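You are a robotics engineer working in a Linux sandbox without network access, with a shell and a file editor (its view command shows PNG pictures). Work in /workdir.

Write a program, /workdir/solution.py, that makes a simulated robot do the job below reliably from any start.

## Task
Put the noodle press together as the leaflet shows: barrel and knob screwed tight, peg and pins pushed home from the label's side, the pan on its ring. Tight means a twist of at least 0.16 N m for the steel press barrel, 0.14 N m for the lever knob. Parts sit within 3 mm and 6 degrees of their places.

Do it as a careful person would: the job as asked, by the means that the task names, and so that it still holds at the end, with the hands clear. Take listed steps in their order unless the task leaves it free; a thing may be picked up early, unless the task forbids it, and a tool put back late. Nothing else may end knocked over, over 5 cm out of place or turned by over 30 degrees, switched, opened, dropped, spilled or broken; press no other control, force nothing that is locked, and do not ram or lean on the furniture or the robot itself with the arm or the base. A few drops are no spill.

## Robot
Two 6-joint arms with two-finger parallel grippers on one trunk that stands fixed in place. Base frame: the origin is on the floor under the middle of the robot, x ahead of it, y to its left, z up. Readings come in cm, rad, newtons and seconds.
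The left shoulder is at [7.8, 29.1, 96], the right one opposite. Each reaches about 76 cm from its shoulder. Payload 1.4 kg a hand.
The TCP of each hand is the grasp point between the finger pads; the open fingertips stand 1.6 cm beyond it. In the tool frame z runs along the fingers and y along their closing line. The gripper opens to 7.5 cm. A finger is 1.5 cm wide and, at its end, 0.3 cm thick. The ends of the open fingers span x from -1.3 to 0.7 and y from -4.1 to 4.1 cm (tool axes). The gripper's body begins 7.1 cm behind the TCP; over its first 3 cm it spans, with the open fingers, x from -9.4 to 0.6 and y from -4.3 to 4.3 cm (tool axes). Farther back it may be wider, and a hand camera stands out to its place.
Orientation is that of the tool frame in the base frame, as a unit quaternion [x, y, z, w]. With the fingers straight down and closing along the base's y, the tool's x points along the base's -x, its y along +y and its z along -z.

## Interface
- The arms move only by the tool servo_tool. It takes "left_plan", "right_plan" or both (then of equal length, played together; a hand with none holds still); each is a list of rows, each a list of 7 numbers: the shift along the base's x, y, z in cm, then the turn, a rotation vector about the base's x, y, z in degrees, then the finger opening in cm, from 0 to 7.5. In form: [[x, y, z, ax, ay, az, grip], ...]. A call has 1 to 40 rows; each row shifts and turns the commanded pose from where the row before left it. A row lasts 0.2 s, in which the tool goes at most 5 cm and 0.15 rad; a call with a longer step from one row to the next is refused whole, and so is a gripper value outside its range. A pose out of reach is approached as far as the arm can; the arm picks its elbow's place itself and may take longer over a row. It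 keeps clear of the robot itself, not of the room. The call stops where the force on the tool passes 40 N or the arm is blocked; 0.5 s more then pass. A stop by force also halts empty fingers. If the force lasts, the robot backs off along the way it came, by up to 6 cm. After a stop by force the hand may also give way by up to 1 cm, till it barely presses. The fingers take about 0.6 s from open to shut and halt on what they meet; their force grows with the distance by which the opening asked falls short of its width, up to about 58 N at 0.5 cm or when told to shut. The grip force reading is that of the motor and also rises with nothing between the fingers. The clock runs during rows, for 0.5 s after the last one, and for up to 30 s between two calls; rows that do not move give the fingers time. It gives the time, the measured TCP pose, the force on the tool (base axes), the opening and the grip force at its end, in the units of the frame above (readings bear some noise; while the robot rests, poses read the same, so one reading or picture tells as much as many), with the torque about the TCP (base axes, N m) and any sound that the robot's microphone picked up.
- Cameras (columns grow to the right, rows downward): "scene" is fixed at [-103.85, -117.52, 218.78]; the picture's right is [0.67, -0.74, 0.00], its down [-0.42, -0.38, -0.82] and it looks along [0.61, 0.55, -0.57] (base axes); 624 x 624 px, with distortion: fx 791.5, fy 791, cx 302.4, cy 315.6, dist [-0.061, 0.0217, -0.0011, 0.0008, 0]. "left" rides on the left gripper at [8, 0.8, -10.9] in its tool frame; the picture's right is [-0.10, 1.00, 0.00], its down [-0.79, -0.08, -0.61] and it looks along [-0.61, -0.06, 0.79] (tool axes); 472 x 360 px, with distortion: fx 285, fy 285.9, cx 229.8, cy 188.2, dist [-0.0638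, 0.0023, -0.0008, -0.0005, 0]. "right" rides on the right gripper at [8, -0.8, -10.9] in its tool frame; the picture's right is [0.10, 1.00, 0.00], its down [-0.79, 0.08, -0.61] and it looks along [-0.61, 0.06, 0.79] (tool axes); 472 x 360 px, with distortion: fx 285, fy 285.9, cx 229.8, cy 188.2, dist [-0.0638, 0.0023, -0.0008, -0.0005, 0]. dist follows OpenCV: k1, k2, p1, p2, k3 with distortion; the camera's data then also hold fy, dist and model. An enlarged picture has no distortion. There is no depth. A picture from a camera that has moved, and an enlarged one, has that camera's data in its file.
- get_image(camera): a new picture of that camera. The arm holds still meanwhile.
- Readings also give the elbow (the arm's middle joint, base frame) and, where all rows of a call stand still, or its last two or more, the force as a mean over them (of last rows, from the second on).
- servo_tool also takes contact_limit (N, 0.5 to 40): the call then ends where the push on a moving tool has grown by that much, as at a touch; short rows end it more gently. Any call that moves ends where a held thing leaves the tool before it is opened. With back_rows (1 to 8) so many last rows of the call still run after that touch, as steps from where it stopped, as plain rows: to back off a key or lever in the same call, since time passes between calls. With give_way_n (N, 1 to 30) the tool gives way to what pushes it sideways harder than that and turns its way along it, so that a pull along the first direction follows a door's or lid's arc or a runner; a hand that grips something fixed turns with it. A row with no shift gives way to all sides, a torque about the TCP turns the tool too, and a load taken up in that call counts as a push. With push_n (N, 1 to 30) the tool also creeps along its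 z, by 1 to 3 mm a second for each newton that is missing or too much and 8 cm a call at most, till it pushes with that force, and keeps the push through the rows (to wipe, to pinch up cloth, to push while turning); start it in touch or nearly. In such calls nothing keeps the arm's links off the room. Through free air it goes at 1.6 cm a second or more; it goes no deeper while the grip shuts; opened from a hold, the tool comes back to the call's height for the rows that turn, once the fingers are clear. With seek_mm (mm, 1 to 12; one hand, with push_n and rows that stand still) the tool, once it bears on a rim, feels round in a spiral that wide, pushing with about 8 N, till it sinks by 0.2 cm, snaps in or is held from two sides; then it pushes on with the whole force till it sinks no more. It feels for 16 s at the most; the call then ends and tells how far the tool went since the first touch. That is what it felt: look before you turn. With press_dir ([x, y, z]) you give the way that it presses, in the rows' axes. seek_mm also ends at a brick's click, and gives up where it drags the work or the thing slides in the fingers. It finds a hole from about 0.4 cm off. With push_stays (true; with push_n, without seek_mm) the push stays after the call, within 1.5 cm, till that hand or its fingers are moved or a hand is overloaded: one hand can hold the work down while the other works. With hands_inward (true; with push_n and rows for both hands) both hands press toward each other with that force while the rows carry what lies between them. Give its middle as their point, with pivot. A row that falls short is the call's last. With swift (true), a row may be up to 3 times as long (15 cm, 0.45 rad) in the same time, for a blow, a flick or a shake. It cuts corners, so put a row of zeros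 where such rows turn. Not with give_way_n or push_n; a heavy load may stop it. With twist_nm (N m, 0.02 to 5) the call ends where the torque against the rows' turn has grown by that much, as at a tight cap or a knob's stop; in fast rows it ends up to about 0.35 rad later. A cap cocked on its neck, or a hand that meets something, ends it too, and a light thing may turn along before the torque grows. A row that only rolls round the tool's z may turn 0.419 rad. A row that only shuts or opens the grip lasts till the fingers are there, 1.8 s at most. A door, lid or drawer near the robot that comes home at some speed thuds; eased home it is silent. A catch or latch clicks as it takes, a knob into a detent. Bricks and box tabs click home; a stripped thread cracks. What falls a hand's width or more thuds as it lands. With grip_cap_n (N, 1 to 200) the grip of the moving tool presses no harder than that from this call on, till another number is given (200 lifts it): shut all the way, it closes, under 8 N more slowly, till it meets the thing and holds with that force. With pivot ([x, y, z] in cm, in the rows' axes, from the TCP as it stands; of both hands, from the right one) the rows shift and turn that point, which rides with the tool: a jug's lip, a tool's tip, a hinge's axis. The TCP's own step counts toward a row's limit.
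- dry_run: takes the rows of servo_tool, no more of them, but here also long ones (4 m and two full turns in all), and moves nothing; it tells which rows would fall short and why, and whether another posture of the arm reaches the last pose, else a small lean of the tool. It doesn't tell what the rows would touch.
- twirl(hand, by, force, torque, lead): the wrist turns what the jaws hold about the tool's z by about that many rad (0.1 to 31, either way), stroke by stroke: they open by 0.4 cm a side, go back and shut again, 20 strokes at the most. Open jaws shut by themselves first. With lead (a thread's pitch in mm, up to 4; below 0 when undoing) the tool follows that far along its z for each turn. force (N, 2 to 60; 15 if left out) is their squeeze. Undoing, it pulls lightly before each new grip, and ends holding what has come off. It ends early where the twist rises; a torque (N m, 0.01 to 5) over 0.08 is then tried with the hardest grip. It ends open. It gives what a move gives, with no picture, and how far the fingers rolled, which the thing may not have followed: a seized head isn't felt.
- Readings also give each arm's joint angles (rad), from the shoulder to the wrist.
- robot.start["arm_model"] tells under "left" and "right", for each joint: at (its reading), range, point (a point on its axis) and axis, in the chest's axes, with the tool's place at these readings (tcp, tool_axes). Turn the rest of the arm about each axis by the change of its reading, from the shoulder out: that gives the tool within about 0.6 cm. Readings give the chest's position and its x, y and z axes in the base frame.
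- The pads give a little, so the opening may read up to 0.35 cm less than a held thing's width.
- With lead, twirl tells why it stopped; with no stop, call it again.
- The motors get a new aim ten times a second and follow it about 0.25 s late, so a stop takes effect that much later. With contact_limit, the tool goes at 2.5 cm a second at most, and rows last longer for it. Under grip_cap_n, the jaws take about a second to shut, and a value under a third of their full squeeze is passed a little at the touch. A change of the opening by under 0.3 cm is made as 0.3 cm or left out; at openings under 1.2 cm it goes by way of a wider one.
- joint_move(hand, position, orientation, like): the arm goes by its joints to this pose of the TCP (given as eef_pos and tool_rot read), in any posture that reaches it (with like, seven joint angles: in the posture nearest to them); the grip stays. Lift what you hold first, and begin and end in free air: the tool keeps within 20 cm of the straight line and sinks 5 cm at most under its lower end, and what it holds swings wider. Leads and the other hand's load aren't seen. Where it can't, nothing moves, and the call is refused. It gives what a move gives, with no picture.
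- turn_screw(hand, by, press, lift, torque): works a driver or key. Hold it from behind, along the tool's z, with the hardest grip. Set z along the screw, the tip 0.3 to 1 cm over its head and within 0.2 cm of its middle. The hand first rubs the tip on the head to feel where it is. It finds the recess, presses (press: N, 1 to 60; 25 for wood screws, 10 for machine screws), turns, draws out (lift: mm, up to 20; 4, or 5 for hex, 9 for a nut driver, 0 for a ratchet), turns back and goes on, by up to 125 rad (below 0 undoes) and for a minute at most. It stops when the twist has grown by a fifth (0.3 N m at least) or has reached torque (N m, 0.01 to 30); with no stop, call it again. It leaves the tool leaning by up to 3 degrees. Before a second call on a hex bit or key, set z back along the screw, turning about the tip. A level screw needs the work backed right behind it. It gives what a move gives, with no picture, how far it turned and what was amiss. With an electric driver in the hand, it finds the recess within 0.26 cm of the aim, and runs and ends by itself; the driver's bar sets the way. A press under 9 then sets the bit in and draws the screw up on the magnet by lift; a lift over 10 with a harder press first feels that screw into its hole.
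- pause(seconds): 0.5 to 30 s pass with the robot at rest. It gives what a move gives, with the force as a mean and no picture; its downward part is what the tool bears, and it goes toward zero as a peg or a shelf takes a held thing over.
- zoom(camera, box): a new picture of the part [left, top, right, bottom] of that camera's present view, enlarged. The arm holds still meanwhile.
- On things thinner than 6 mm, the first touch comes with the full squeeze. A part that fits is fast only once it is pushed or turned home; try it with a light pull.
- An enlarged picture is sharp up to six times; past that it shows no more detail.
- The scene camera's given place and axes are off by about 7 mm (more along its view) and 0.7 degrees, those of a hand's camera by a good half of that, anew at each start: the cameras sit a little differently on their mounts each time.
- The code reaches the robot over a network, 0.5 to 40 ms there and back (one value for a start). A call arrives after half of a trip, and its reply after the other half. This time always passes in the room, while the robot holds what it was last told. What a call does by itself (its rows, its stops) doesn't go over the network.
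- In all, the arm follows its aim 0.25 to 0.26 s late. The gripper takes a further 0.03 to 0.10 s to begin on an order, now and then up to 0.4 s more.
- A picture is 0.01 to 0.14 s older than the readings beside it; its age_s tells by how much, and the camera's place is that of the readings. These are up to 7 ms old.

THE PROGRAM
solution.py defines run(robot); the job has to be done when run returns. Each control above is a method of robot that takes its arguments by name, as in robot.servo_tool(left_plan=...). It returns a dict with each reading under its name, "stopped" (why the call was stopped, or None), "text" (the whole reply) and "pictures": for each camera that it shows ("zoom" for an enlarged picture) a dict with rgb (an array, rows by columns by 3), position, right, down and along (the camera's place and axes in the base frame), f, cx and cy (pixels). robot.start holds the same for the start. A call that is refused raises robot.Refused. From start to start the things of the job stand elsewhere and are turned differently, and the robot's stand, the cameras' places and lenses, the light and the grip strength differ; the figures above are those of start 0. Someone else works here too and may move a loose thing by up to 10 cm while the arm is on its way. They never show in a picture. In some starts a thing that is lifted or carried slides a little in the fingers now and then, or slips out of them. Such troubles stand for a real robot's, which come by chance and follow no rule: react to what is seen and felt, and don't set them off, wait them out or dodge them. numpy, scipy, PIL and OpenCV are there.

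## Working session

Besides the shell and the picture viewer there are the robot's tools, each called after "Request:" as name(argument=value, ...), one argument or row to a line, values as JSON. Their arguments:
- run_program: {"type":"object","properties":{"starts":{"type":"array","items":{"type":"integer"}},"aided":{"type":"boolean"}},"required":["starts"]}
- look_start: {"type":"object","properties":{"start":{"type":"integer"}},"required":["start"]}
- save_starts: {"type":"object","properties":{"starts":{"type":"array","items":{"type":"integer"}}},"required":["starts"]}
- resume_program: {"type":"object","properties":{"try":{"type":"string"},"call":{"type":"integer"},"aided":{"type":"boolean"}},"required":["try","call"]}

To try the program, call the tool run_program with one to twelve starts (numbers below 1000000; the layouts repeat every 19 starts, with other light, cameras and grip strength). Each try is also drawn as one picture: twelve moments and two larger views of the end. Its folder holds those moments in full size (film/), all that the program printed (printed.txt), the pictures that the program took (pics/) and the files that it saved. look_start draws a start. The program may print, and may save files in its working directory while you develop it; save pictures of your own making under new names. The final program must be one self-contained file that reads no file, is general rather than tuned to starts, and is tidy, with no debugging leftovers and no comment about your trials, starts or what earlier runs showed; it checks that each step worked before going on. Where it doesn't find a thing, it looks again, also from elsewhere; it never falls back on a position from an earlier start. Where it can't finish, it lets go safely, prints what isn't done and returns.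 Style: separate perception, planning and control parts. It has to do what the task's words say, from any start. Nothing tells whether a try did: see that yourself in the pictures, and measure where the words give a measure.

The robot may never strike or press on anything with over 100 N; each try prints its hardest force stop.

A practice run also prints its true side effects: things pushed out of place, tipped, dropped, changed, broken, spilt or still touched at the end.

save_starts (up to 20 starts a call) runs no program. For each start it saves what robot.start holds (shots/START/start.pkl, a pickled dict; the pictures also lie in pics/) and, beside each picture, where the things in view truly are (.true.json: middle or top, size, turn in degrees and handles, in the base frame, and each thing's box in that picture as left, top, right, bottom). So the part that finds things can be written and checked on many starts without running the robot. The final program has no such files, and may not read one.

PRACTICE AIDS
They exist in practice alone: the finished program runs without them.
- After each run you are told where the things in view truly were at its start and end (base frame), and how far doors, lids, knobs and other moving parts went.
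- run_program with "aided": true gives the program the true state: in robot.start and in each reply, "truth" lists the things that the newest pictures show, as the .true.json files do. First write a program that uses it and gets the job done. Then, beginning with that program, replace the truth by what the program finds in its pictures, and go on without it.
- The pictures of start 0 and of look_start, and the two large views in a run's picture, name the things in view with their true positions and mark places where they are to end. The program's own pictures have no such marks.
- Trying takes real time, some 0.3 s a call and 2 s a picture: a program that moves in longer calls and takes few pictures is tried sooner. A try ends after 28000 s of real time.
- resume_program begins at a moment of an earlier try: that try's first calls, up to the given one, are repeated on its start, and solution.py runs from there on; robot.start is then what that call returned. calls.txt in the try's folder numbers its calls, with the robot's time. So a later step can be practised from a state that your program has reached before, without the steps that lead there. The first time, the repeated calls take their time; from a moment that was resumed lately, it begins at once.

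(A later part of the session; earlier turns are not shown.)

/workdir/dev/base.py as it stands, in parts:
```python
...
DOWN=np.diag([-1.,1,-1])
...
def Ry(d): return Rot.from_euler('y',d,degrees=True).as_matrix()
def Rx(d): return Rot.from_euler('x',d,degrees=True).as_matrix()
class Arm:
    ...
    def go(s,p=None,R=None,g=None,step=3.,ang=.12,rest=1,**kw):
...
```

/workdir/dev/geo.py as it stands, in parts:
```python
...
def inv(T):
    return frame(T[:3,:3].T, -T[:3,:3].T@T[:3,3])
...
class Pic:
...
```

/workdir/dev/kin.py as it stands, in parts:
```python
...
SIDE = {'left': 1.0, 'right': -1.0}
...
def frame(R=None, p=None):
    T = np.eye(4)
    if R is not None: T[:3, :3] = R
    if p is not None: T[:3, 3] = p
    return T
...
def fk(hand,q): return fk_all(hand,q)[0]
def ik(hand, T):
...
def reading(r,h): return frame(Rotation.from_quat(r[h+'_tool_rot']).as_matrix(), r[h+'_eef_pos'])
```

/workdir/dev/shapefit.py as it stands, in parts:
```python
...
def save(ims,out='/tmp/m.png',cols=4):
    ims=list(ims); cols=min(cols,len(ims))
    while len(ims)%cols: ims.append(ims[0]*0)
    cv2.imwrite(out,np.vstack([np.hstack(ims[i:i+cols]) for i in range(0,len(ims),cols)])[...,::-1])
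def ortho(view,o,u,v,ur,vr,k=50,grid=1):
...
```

View /tmp/m.png

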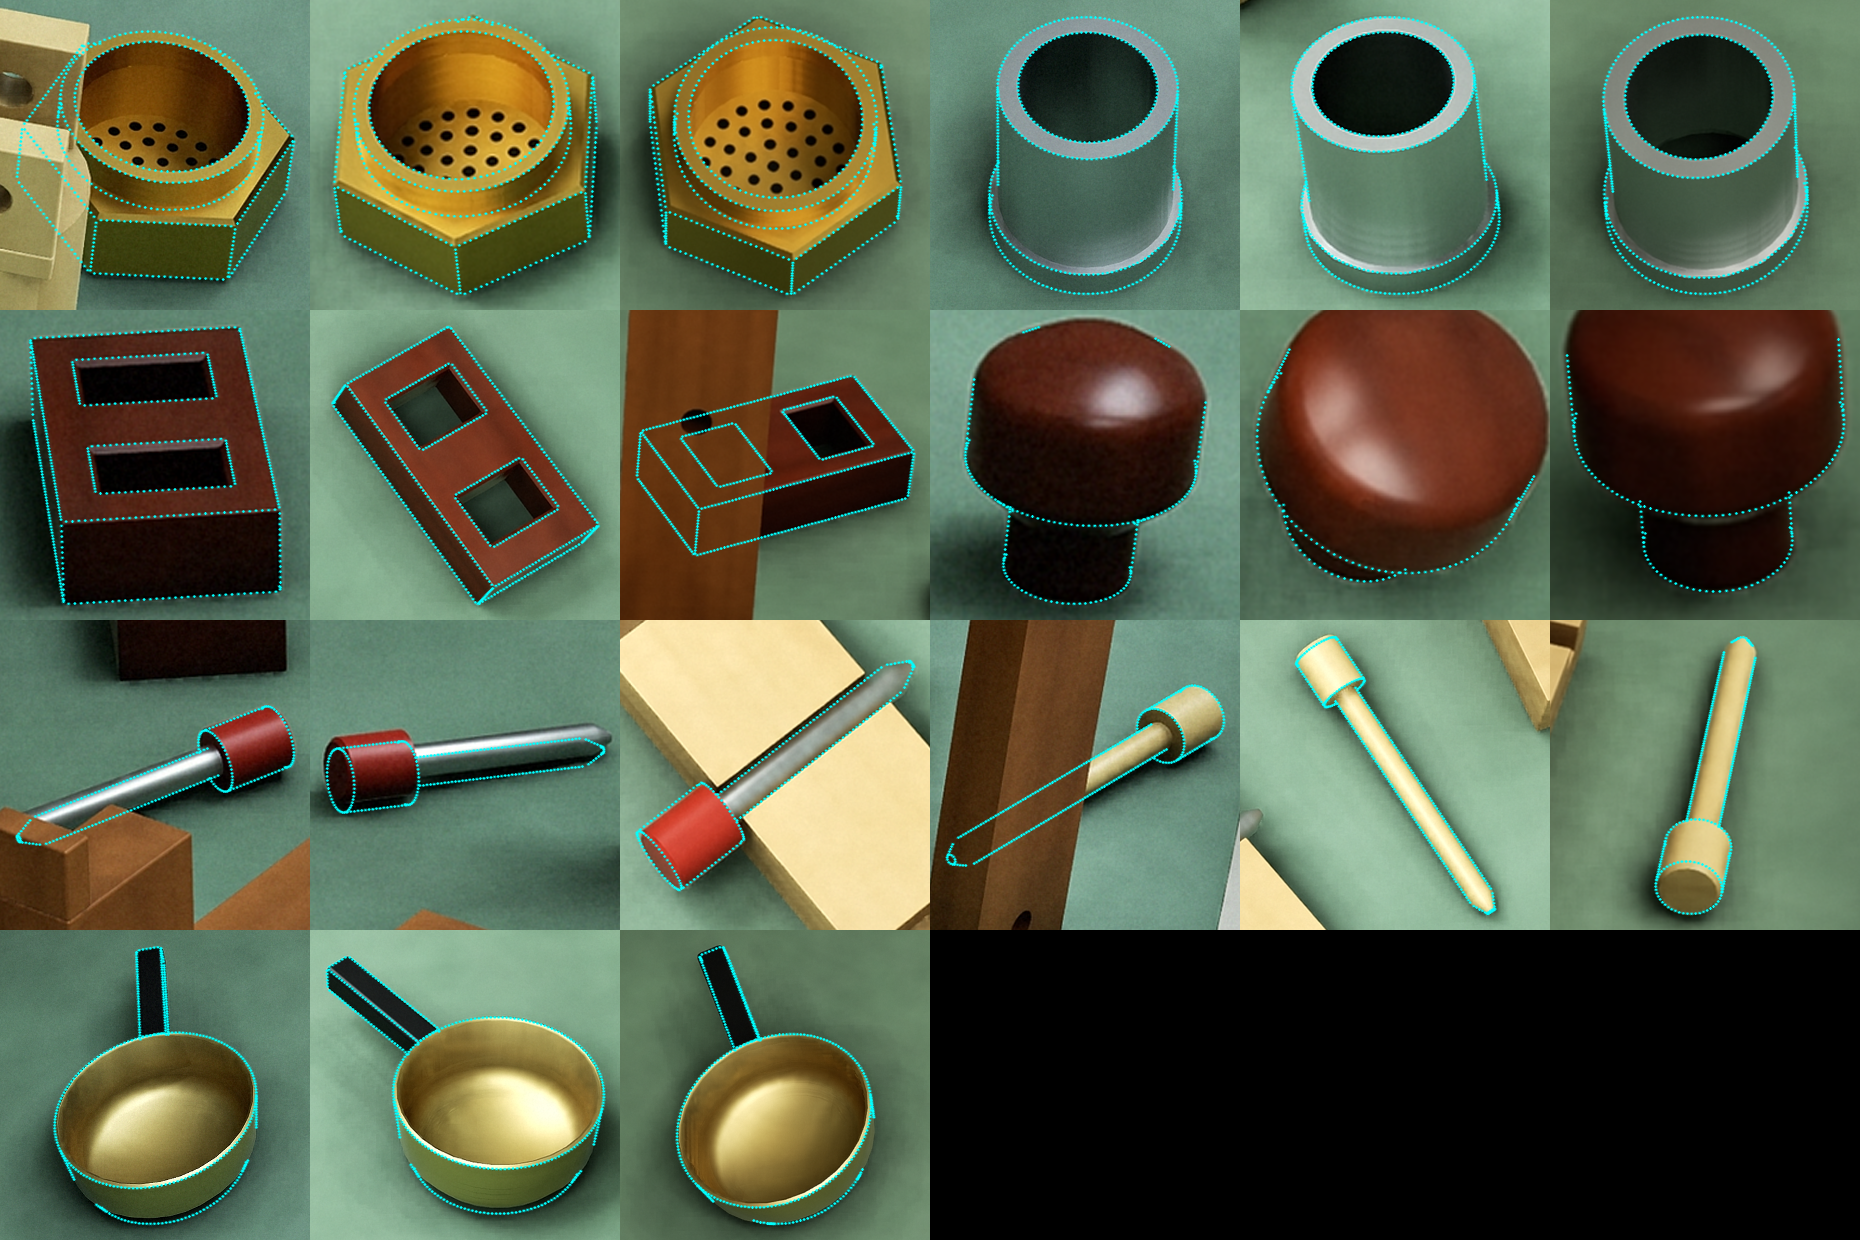

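```bash
cd /workdir
cat dev/base.py dev/kin.py > solution.py; cat >> solution.py <<'EOF'
def run(robot):
    A=Arm(robot,'left'); out=[]
    def z(tag):
        r=robot.get_image(camera='scene'); P=r['pictures']['scene']; T=reading(A.r,'left')
        for c,sz in (([-2,0,-14],19),([-1,0,-5],10)):
            d=T[:3,:3]@c+T[:3,3]-P['position']; zz=d@P['along']
            u=P['cx']+P['f']*(d@P['right'])/zz; v=P['cy']+P['f']*(d@P['down'])/zz; w=P['f']/zz*sz
            rr=robot.zoom(camera='scene',box=[max(0,u-w),max(0,v-w),min(624,u+w),min(624,v+w)]); out.append((tag,T,A.r['left_grip_width'],rr['pictures']['zoom']))
    A.go([30,20,100]); A.go([40,35,100],Rx(55)@DOWN)
    P=np.array([40,35,100.]); d=np.array(robot.start['pictures']['scene']['position'])-P; d/=np.linalg.norm(d)
    zt=np.array([1.,0,0]); zt-=d*(d@zt); zt/=np.linalg.norm(zt)
    A.go([40,35,100],Ry(-45)@DOWN)
    for tag,x in (('a',np.cross(d,zt)),('b',d),('c',np.cross(d,zt)+d)):
        x=x/np.linalg.norm(x); x*=np.sign(x[2]); R=np.c_[x,np.cross(zt,x),zt]
        A.go([56,35,104],R); z(tag)
    A.go([40,35,100],Ry(-45)@DOWN); A.go([28,60,92],DOWN)
    for g in (7.5,5,3,1.6,0):
        A.go(g=g,rest=4); r=robot.get_image(camera='left'); out.append(('own',reading(A.r,'left'),A.r['left_grip_width'],r['pictures']['left']))
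    r=robot.zoom(camera='left',box=[120,90,340,260]); out.append(('own',reading(A.r,'left'),A.r['left_grip_width'],r['pictures']['zoom']))
    pickle.dump(out,open('g.pkl','wb'))
EOF
```

```text
(no output)
```

Request:
run_program(
  starts=[17],
)

```text
start 17: the program ran to its end; ended at 29 s after 28 calls; force stops 0; side effects: none; picture: runs/008_start17/film.png
truly, at the start (base frame, cm): noodle press stand middle [51.9, 7.3, 83.9], turned -105.0 degrees; brass noodle die middle [29.3, 29.5, 75.2], turned -165.0 degrees; forked plunger middle [31.4, 36.9, 79.0], turned -175.0 degrees; press upright middle [28.5, -13.1, 82.5], turned 62.0 degrees; press upright middle [51.6, -31.0, 82.5], turned -9.0 degrees; head block middle [68.3, -23.8, 74.9], turned -154.0 degrees; press lever middle [32.8, 8.3, 75.3], turned -111.0 degrees; long wooden peg middle [27.2, -21.8, 74.6], turned -31.0 degrees; red-headed steel pin middle [65.7, -14.0, 74.6], turned -41.0 degrees; red-headed steel pin middle [58.7, -34.0, 74.6], turned 132.0 degrees; small noodle pan middle [61.9, 44.1, 76.0], turned 33.0 degrees; steel press barrel middle [38.5, 40.5, 76.5], turned 74.0 degrees; lever knob middle [38.1, -37.5, 75.7], turned 179.0 degrees; pin rest middle [34.5, -20.0, 75.0], turned -90.0 degrees; slotted block middle [52.0, -17.0, 75.3], turned -90.0 degrees
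truly, at the end (base frame, cm): noodle press stand middle [51.9, 7.3, 83.9], turned -105.0 degrees; brass noodle die middle [29.3, 29.5, 75.2], turned -165.0 degrees; forked plunger middle [31.4, 36.9, 79.0], turned -175.0 degrees; press upright middle [28.5, -13.1, 82.5], turned 62.0 degrees; press upright middle [51.6, -31.0, 82.5], turned -9.0 degrees; head block middle [68.3, -23.8, 74.9], turned -154.0 degrees; press lever middle [32.8, 8.3, 75.3], turned -111.0 degrees; long wooden peg middle [27.2, -21.8, 74.6], turned -31.0 degrees; red-headed steel pin middle [65.7, -14.0, 74.6], turned -41.0 degrees; red-headed steel pin middle [58.7, -34.0, 74.6], turned 132.0 degrees; small noodle pan middle [61.9, 44.1, 76.0], turned 33.0 degrees; steel press barrel middle [38.5, 40.5, 76.5], turned 74.0 degrees; lever knob middle [38.1, -37.5, 75.7], turned 179.0 degrees; pin rest middle [34.5, -20.0, 75.0], turned -90.0 degrees; slotted block middle [52.0, -17.0, 75.3], turned -90.0 degrees
left t 1.7 cmd [ 30.  20. 100.] err [ 0.13 -0.07 -0.21] [0.92 0.8  0.81] F [4.6, -2.9, 2.3] None []
left t 3.9 cmd [ 40.  35. 100.] err [-2.58 -3.69 -0.31] [-14.14  -0.55  -0.68] F [-5.7, 2.4, -3.0] None []
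left t 6.8 cmd [ 40.  35. 100.] err [-2.37 -3.16 -0.45] [-8.3   0.99 -7.54] F [5.4, -0.1, 1.8] None []
left t 10.5 cmd [ 56.  35. 104.] err [-7.53 -3.3  -1.4 ] [ 46.27   1.61 -10.72] F [-0.8, 0.3, 3.6] None []
left t 11.3 cmd [ 56.  35. 104.] err [-7.49 -3.04 -1.03] [132.35   4.85  10.39] F [-1.7, 0.7, 3.0] None []
left t 16.1 cmd [ 56.  35. 104.] err [-7.82 -3.06 -2.04] [123.59  44.18   7.69] F [-3.4, 3.6, 0.2] None []
left t 20.0 cmd [ 40.  35. 100.] err [-6.44 -3.62 -0.42] [104.39   1.22 -72.23] F [3.7, 0.7, 1.4] None []
left t 20.8 cmd [28. 60. 92.] err [  5.19 -28.29   7.35] [  69.29  -21.47 -109.34] F [2.4, -2.1, 1.5] None []
left t 22.3 cmd [28. 60. 92.] err [  5.16 -28.28   7.31] [  69.21  -21.19 -109.58] F [3.2, -2.2, 1.6] None []
left t 24.0 cmd [28. 60. 92.] err [  5.13 -28.32   7.28] [  69.05  -21.19 -109.7 ] F [2.3, -2.2, 1.6] None []
left t 25.8 cmd [28. 60. 92.] err [  5.09 -28.27   7.24] [  69.01  -20.89 -109.63] F [2.8, -2.4, 1.2] None []
left t 27.5 cmd [28. 60. 92.] err [  5.09 -28.25   7.2 ] [  69.01  -21.03 -109.78] F [1.5, -2.3, 0.5] None []
left t 29.2 cmd [28. 60. 92.] err [  5.03 -28.26   7.14] [  68.74  -20.9  -109.96] F [2.5, -1.4, 0.1] None []
```

```bash
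cd /workdir; cat > /tmp/f5.py <<'EOF'
import sys; sys.path.insert(0,'dev')
from shapefit import *
import glob
G=pickle.load(open(sorted(glob.glob('runs/*/g.pkl'))[-1],'rb'))
ims=[]
for tag,T,g,p in G[0:4:2]:
    pic=Pic(p); V=[[pic,Pic(G[1 if tag=='a' else 3][3])],inv(pic.T)@T]
    print((inv(T)@pic.T)[:3,3])
    ims.append(ortho(V,[0,0,0],[1,0,0] if tag=='a' else [0,1,0],[0,0,1],(-15,14),(-32,3),28,2))
cv2.imwrite('/tmp/m.png',np.hstack(ims)[...,::-1])
save([(255*(cv2.resize(p['rgb'],(472,360))/255)**.6).astype(np.uint8) for tag,T,g,p in G[6:]],'/tmp/m2.png',3); print([g for _,_,g,_ in G])
EOF
python3 /tmp/f5.py
```

```text
[-50.625 -51.096 -27.266]
[-49.041 -52.556 -26.291]
[7.5, 7.5, 7.5, 7.5, 7.5, 7.5, 7.5, 5.0, 3.0, 1.6, 0.0, 0.0]
```

View /tmp/m.png

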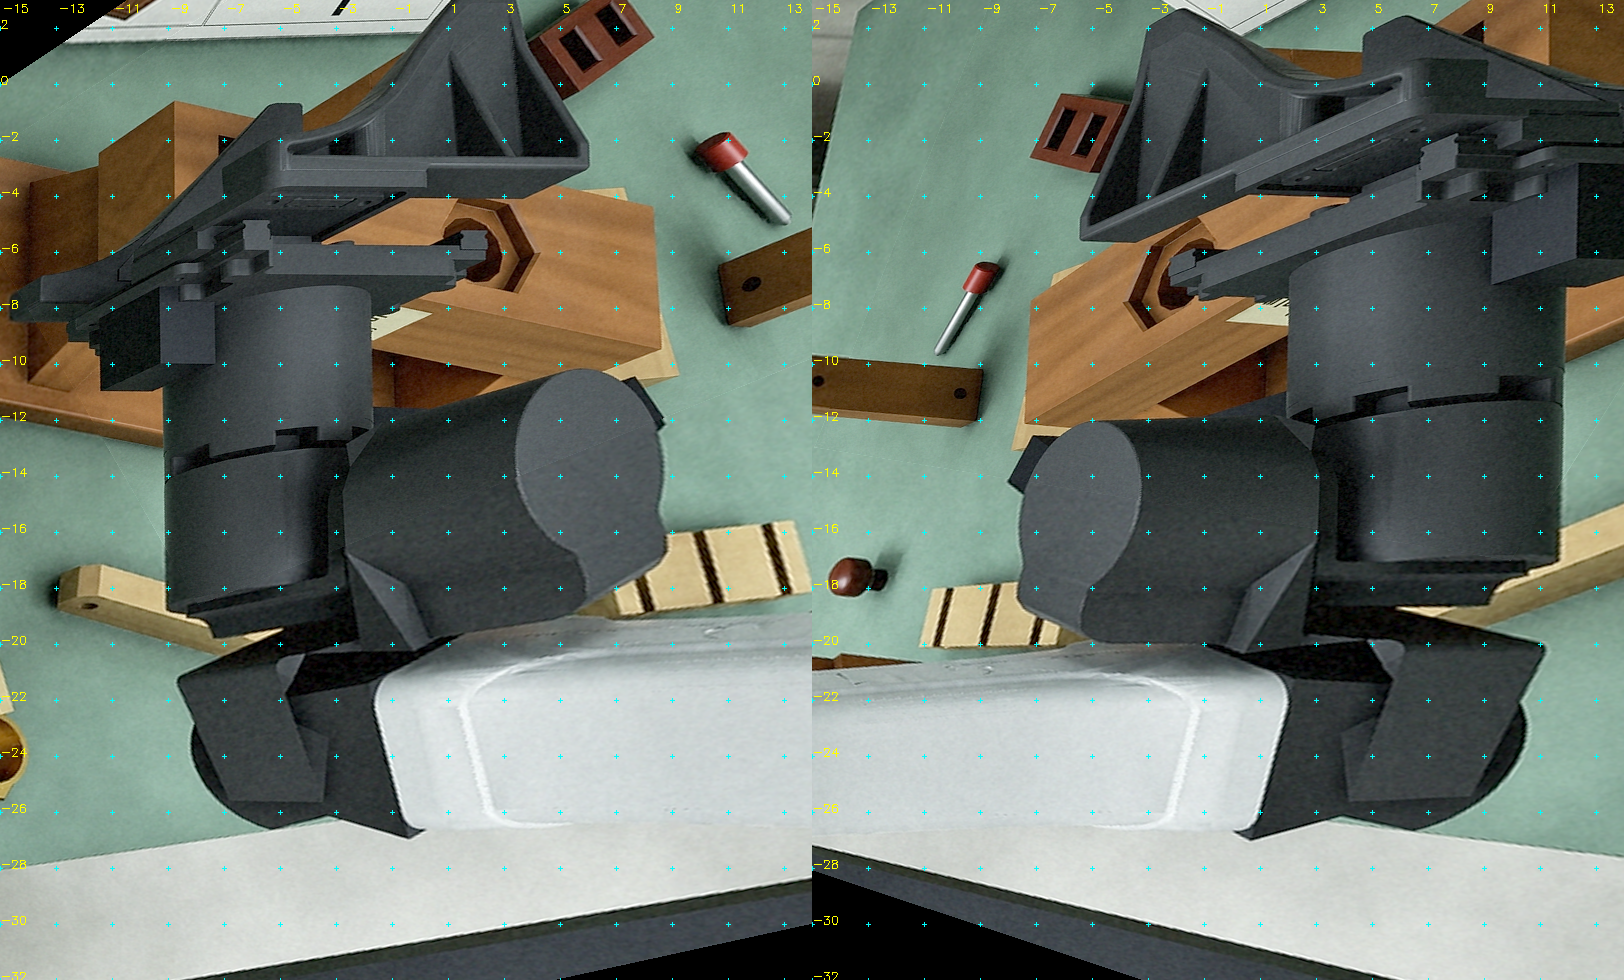

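View /tmp/m2.png

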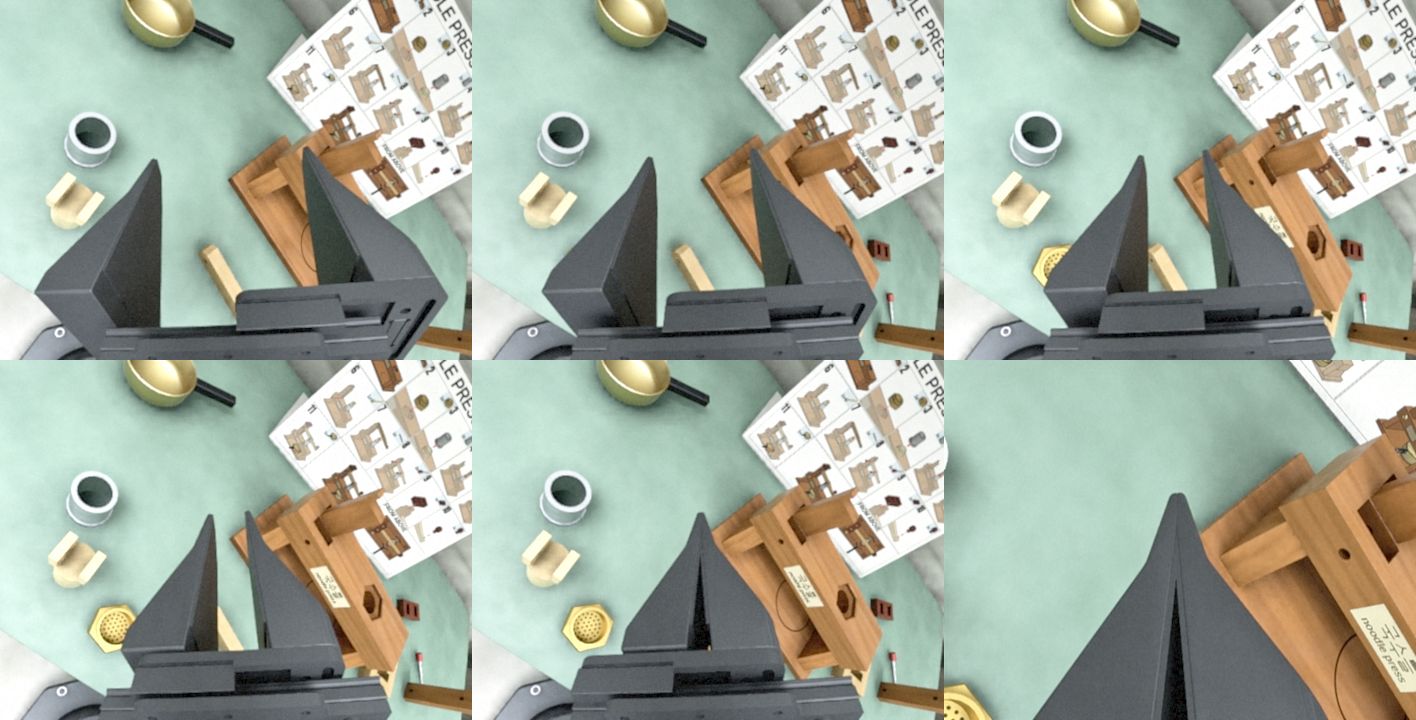

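```bash
cd /workdir; cat > dev/base2.py <<'EOF'
import pickle, json, cv2
np.set_printoptions(precision=2, suppress=True, linewidth=160)
DOWN=np.diag([-1.,1,-1])
def inv(T): return frame(T[:3,:3].T, -T[:3,:3].T@T[:3,3])
LOG=[]
class Arm:
    def __init__(s,robot,h):
        s.robot=robot; s.h=h; s.r=robot.start; s.cmd=reading(s.r,h); s.g=7.5
    def send(s,poses,rest=1,**kw):
        rows=[]
        for T in poses:
            d=T[:3,3]-s.cmd[:3,3]; w=Rotation.from_matrix(T[:3,:3]@s.cmd[:3,:3].T).as_rotvec()
            n=int(max(1,np.ceil(np.linalg.norm(d)/4.5),np.ceil(np.linalg.norm(w)/.14)))
            rows+=[[*map(float,d/n),*map(float,np.degrees(w)/n),s.g]]*n; s.cmd=T
        rows+=[[0,0,0,0,0,0,s.g]]*rest
        for i in range(0,len(rows),40): s.r=s.robot.servo_tool(**{s.h+'_plan':rows[i:i+40]},**kw)
        if s.r['stopped'] or 'reach' in s.r['text']: print(s.r['stopped'],[l for l in s.r['text'].split('\n') if 'reach' in l])
        LOG.append((s.h,s.cmd,{k:v for k,v in s.r.items() if k not in('pictures','text')}))
        return s.r
    def jgo(s,q,rest=1,dq=.09):
        q0=ik(s.h,s.cmd)[0]; n=int(np.ceil(np.abs(q-q0).max()/dq))+1
        return s.send([fk(s.h,q0+(q-q0)*t) for t in np.linspace(0,1,n)[1:]],rest)
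CAM={'left':frame(np.array([[-.0995,.995,0],[-.789,-.079,-.609],[-.606,-.061,.793]]).T,[8,.8,-10.9]),'right':frame(np.array([[.0995,.995,0],[-.789,.079,-.609],[-.606,.061,.793]]).T,[8,-.8,-10.9])}
EOF
cat dev/kin.py dev/base2.py > solution.py; cat >> solution.py <<'EOF'
def run(robot):
    A=Arm(robot,'left'); out=[]; rng=np.random.default_rng(0)
    P=robot.start['pictures']['scene']
    qs=rng.uniform([-.9,-.3,1.0,-.5,.8,-2],[0,.6,1.9,1.4,2.3,2],(6000,6)); Ts=np.array([fk('left',q) for q in qs])
    c=Ts[:,:3,3]-10*Ts[:,:3,2]; d=P['position']-c; D=np.linalg.norm(d,axis=1); d/=D[:,None]
    ok=(Ts[:,2,3]>92)&(c[:,2]>95)&(-d@P['along']>.975)
    for tag,ax in (('a',1),('b',0)):
        sc=np.abs((Ts[:,:3,ax]*d).sum(1))*ok; i=sc.argmax(); print(sc[i],qs[i]); A.jgo(qs[i])
        T=reading(A.r,'left')
        for cc,sz in (([-2,0,-14],19),([-1,0,-5],11)):
            e=T[:3,:3]@cc+T[:3,3]-P['position']; zz=e@P['along']
            u=P['cx']+P['f']*(e@P['right'])/zz; v=P['cy']+P['f']*(e@P['down'])/zz; w=P['f']/zz*sz
            rr=robot.zoom(camera='scene',box=[max(0,u-w),max(0,v-w),min(624,u+w),min(624,v+w)]); out.append((tag,T,A.r['left_grip_width'],rr['pictures']['zoom']))
    pickle.dump(out,open('g.pkl','wb'))
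EOF
```

```text
(no output)
```

Request:
run_program(
  starts=[17],
)

```text
start 17: the program ran to its end; ended at 8 s after 6 calls; force stops 0; side effects: none; picture: runs/009_start17/film.png
truly, at the start (base frame, cm): noodle press stand middle [51.9, 7.3, 83.9], turned -105.0 degrees; brass noodle die middle [29.3, 29.5, 75.2], turned -165.0 degrees; forked plunger middle [31.4, 36.9, 79.0], turned -175.0 degrees; press upright middle [28.5, -13.1, 82.5], turned 62.0 degrees; press upright middle [51.6, -31.0, 82.5], turned -9.0 degrees; head block middle [68.3, -23.8, 74.9], turned -154.0 degrees; press lever middle [32.8, 8.3, 75.3], turned -111.0 degrees; long wooden peg middle [27.2, -21.8, 74.6], turned -31.0 degrees; red-headed steel pin middle [65.7, -14.0, 74.6], turned -41.0 degrees; red-headed steel pin middle [58.7, -34.0, 74.6], turned 132.0 degrees; small noodle pan middle [61.9, 44.1, 76.0], turned 33.0 degrees; steel press barrel middle [38.5, 40.5, 76.5], turned 74.0 degrees; lever knob middle [38.1, -37.5, 75.7], turned 179.0 degrees; pin rest middle [34.5, -20.0, 75.0], turned -90.0 degrees; slotted block middle [52.0, -17.0, 75.3], turned -90.0 degrees
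truly, at the end (base frame, cm): noodle press stand middle [51.9, 7.3, 83.9], turned -105.0 degrees; brass noodle die middle [29.3, 29.5, 75.2], turned -165.0 degrees; forked plunger middle [31.4, 36.9, 79.0], turned -175.0 degrees; press upright middle [28.5, -13.1, 82.5], turned 62.0 degrees; press upright middle [51.6, -31.0, 82.5], turned -9.0 degrees; head block middle [68.3, -23.8, 74.9], turned -154.0 degrees; press lever middle [32.8, 8.3, 75.3], turned -111.0 degrees; long wooden peg middle [27.2, -21.8, 74.6], turned -31.0 degrees; red-headed steel pin middle [65.7, -14.0, 74.6], turned -41.0 degrees; red-headed steel pin middle [58.7, -34.0, 74.6], turned 132.0 degrees; small noodle pan middle [61.9, 44.1, 76.0], turned 33.0 degrees; steel press barrel middle [38.5, 40.5, 76.5], turned 74.0 degrees; lever knob middle [38.1, -37.5, 75.7], turned 179.0 degrees; pin rest middle [34.5, -20.0, 75.0], turned -90.0 degrees; slotted block middle [52.0, -17.0, 75.3], turned -90.0 degrees
0.9998440096776438 [-0.2   0.28  1.58  0.7   2.15 -0.2 ]
0.9999336782492326 [-0.8   0.36  1.41  0.68  2.1   0.83]
```

```bash
cd /workdir; sed -i '$d' /tmp/f5.py; python3 /tmp/f5.py
```

```text
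[  1.332  65.162 -11.681]
[-47.659   1.339  -9.783]
```

View /tmp/m.png

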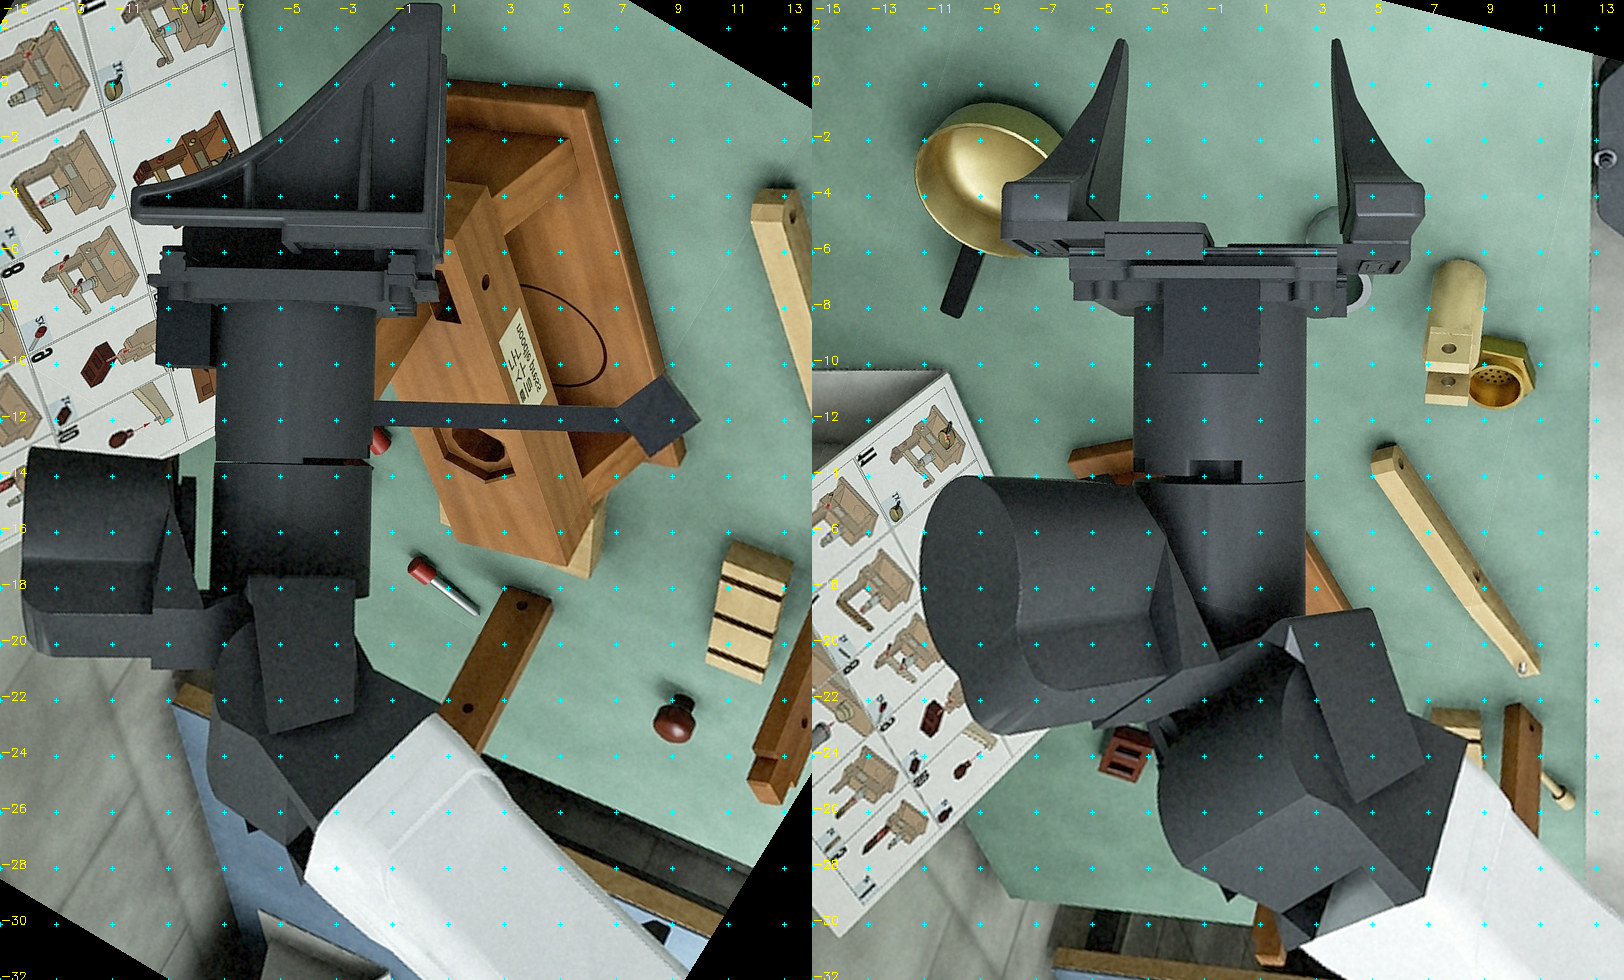

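```bash
cd /workdir
cat dev/kin.py dev/base2.py > solution.py; cat >> solution.py <<'EOF'
def run(robot):
    out=[]; rng=np.random.default_rng(0)
    st=[t for t in robot.start['truth'] if 'stand' in t['name']][0]; C=np.array(st['centre'])-[0,0,2]
    A={h:Arm(robot,h) for h in SIDE}; park=np.array([-1.3,.1,1.65,1.39,1.57,0])
    for h in SIDE: A[h].jgo(park)
    for h in SIDE:
        a=A[h]; n=0
        while n<30:
            q=rng.uniform([-1,-.5,1.0,-.5,.7,-2],[1.4,1.0,2.3,1.5,2.4,2]); T=fk(h,q); c=T@CAM[h]; d=inv(c)[:3]@np.r_[C,1]
            if not(T[2,3]>97 and c[2,3]>99 and T[2,2]<-.45 and 18<d[2]<40 and abs(d[0]/d[2])<.3 and -.45<d[1]/d[2]<-.15 and 22<T[0,3]<58): continue
            q0=ik(h,a.cmd)[0]; P=[fk(h,q0+(q-q0)*t) for t in np.linspace(0,1,10)]
            if min(min(p[2,3],(p@CAM[h])[2,3]-1) for p in P)<96.5 or max(p[0,3] for p in P)>62: continue
            a.jgo(q,rest=2); r=robot.get_image(camera=h); n+=1
            out.append((h,a.cmd,{k:v for k,v in a.r.items() if k!='pictures'},r['pictures'][h]))
        a.jgo(np.array([ik(h,a.cmd)[0][0],.1,1.65,1.39,1.57,0])); a.jgo(park)
    pickle.dump((st,out),open('cal.pkl','wb'))
EOF
```

```text
(no output)
```

Request:
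run_program(
  starts=[17,2,12],
  aided=true,
)

```text
start 17: the program ran to its end; ended at 260 s after 126 calls; force stops 0; side effects: none; picture: runs/010_start17/film.png
truly, at the start (base frame, cm): noodle press stand middle [51.9, 7.3, 83.9], turned -105.0 degrees; brass noodle die middle [29.3, 29.5, 75.2], turned -165.0 degrees; forked plunger middle [31.4, 36.9, 79.0], turned -175.0 degrees; press upright middle [28.5, -13.1, 82.5], turned 62.0 degrees; press upright middle [51.6, -31.0, 82.5], turned -9.0 degrees; head block middle [68.3, -23.8, 74.9], turned -154.0 degrees; press lever middle [32.8, 8.3, 75.3], turned -111.0 degrees; long wooden peg middle [27.2, -21.8, 74.6], turned -31.0 degrees; red-headed steel pin middle [65.7, -14.0, 74.6], turned -41.0 degrees; red-headed steel pin middle [58.7, -34.0, 74.6], turned 132.0 degrees; small noodle pan middle [61.9, 44.1, 76.0], turned 33.0 degrees; steel press barrel middle [38.5, 40.5, 76.5], turned 74.0 degrees; lever knob middle [38.1, -37.5, 75.7], turned 179.0 degrees; pin rest middle [34.5, -20.0, 75.0], turned -90.0 degrees; slotted block middle [52.0, -17.0, 75.3], turned -90.0 degrees
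truly, at the end (base frame, cm): noodle press stand middle [51.9, 7.3, 83.9], turned -105.0 degrees; brass noodle die middle [29.3, 29.5, 75.2], turned -165.0 degrees; forked plunger middle [31.4, 36.9, 79.0], turned -175.0 degrees; press upright middle [28.5, -13.1, 82.5], turned 62.0 degrees; press upright middle [51.6, -31.0, 82.5], turned -9.0 degrees; head block middle [68.3, -23.8, 74.9], turned -154.0 degrees; press lever middle [32.8, 8.3, 75.3], turned -111.0 degrees; long wooden peg middle [27.2, -21.8, 74.6], turned -31.0 degrees; red-headed steel pin middle [65.7, -14.0, 74.6], turned -41.0 degrees; red-headed steel pin middle [58.7, -34.0, 74.6], turned 132.0 degrees; small noodle pan middle [61.9, 44.1, 76.0], turned 33.0 degrees; steel press barrel middle [38.5, 40.5, 76.5], turned 74.0 degrees; lever knob middle [38.1, -37.5, 75.7], turned 179.0 degrees

start 2: the program ran to its end; ended at 294 s after 127 calls; force stops 0; side effects: none; picture: runs/010_start2/film.png
truly, at the start (base frame, cm): noodle press stand middle [55.0, 10.3, 83.9], turned 77.0 degrees; brass noodle die middle [32.2, 25.0, 75.2], turned 68.0 degrees; forked plunger middle [30.9, 52.9, 79.0], turned 44.0 degrees; press upright middle [32.6, 5.9, 82.5], turned -73.0 degrees; press upright middle [46.2, -36.0, 82.5], turned 36.0 degrees; head block middle [61.0, -27.3, 74.9], turned -173.0 degrees; press lever middle [25.9, 15.4, 75.3], turned -88.0 degrees; long wooden peg middle [41.1, -16.0, 74.6], turned -170.0 degrees; red-headed steel pin middle [32.6, -17.0, 75.6], turned -72.0 degrees; red-headed steel pin middle [50.1, -24.4, 74.6], turned -1.0 degrees; small noodle pan middle [51.7, 45.6, 76.0], turned -160.0 degrees; steel press barrel middle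 [33.2, 42.6, 76.5], turned -13.0 degrees; lever knob middle [62.0, -13.0, 75.7], turned 88.0 degrees; pin rest middle [33.1, -16.8, 75.0], turned -72.0 degrees
truly, at the end (base frame, cm): noodle press stand middle [55.0, 10.3, 83.9], turned 77.0 degrees; brass noodle die middle [32.2, 25.0, 75.2], turned 68.0 degrees; forked plunger middle [30.9, 52.9, 79.0], turned 44.0 degrees; press upright middle [32.6, 5.9, 82.5], turned -73.0 degrees; press upright middle [46.2, -36.0, 82.5], turned 36.0 degrees; head block middle [61.0, -27.3, 74.9], turned -173.0 degrees; press lever middle [25.9, 15.4, 75.3], turned -88.0 degrees; long wooden peg middle [41.1, -16.0, 74.6], turned -170.0 degrees; red-headed steel pin middle [32.6, -17.0, 75.6], turned -72.0 degrees; red-headed steel pin middle [50.1, -24.4, 74.6], turned -1.0 degrees; small noodle pan middle [51.7, 45.6, 76.0], turned -160.0 degrees; steel press barrel middle [33.2, 42.6, 76.5], turned -13.0 degrees; lever knob middle [62.0, -13.0, 75.7], turned 88.0 degrees

start 12: the program ran to its end; ended at 271 s after 126 calls; force stops 0; side effects: none; picture: runs/010_start12/film.png
truly, at the start (base frame, cm): noodle press stand middle [50.5, 18.0, 83.9], turned -90.0 degrees; brass noodle die middle [28.8, 38.2, 75.2], turned -154.0 degrees; forked plunger middle [39.3, 27.8, 79.0], turned -13.0 degrees; press upright middle [63.7, -0.9, 82.5], turned -150.0 degrees; press upright middle [66.0, 14.2, 82.5], turned -99.0 degrees; head block middle [64.5, -24.5, 74.9], turned -14.0 degrees; press lever middle [30.3, 18.9, 75.3], turned -102.0 degrees; long wooden peg middle [39.0, 17.5, 74.6], turned -171.0 degrees; red-headed steel pin middle [44.7, -24.1, 74.6], turned -43.0 degrees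; red-headed steel pin middle [27.1, -5.4, 74.6], turned -123.0 degrees; small noodle pan middle [53.7, 45.9, 76.0], turned -20.0 degrees; steel press barrel middle [38.9, 50.2, 76.5], turned 56.0 degrees; lever knob middle [26.4, -18.4, 75.7], turned 130.0 degrees; pin rest middle [34.5, -10.0, 75.0], turned -90.0 degrees; slotted block middle [52.0, -7.0, 75.3], turned -90.0 degrees
truly, at the end (base frame, cm): noodle press stand middle [50.5, 18.0, 83.9], turned -90.0 degrees; brass noodle die middle [28.8, 38.2, 75.2], turned -154.0 degrees; forked plunger middle [39.3, 27.8, 79.0], turned -13.0 degrees; press upright middle [63.7, -0.9, 82.5], turned -150.0 degrees; press upright middle [66.0, 14.2, 82.5], turned -99.0 degrees; head block middle [64.5, -24.5, 74.9], turned -14.0 degrees; press lever middle [30.3, 18.9, 75.3], turned -102.0 degrees; long wooden peg middle [39.0, 17.5, 74.6], turned -171.0 degrees; red-headed steel pin middle [44.7, -24.1, 74.6], turned -43.0 degrees; small noodle pan middle [53.7, 45.9, 76.0], turned -20.0 degrees; steel press barrel middle [38.9, 50.2, 76.5], turned 56.0 degrees
```

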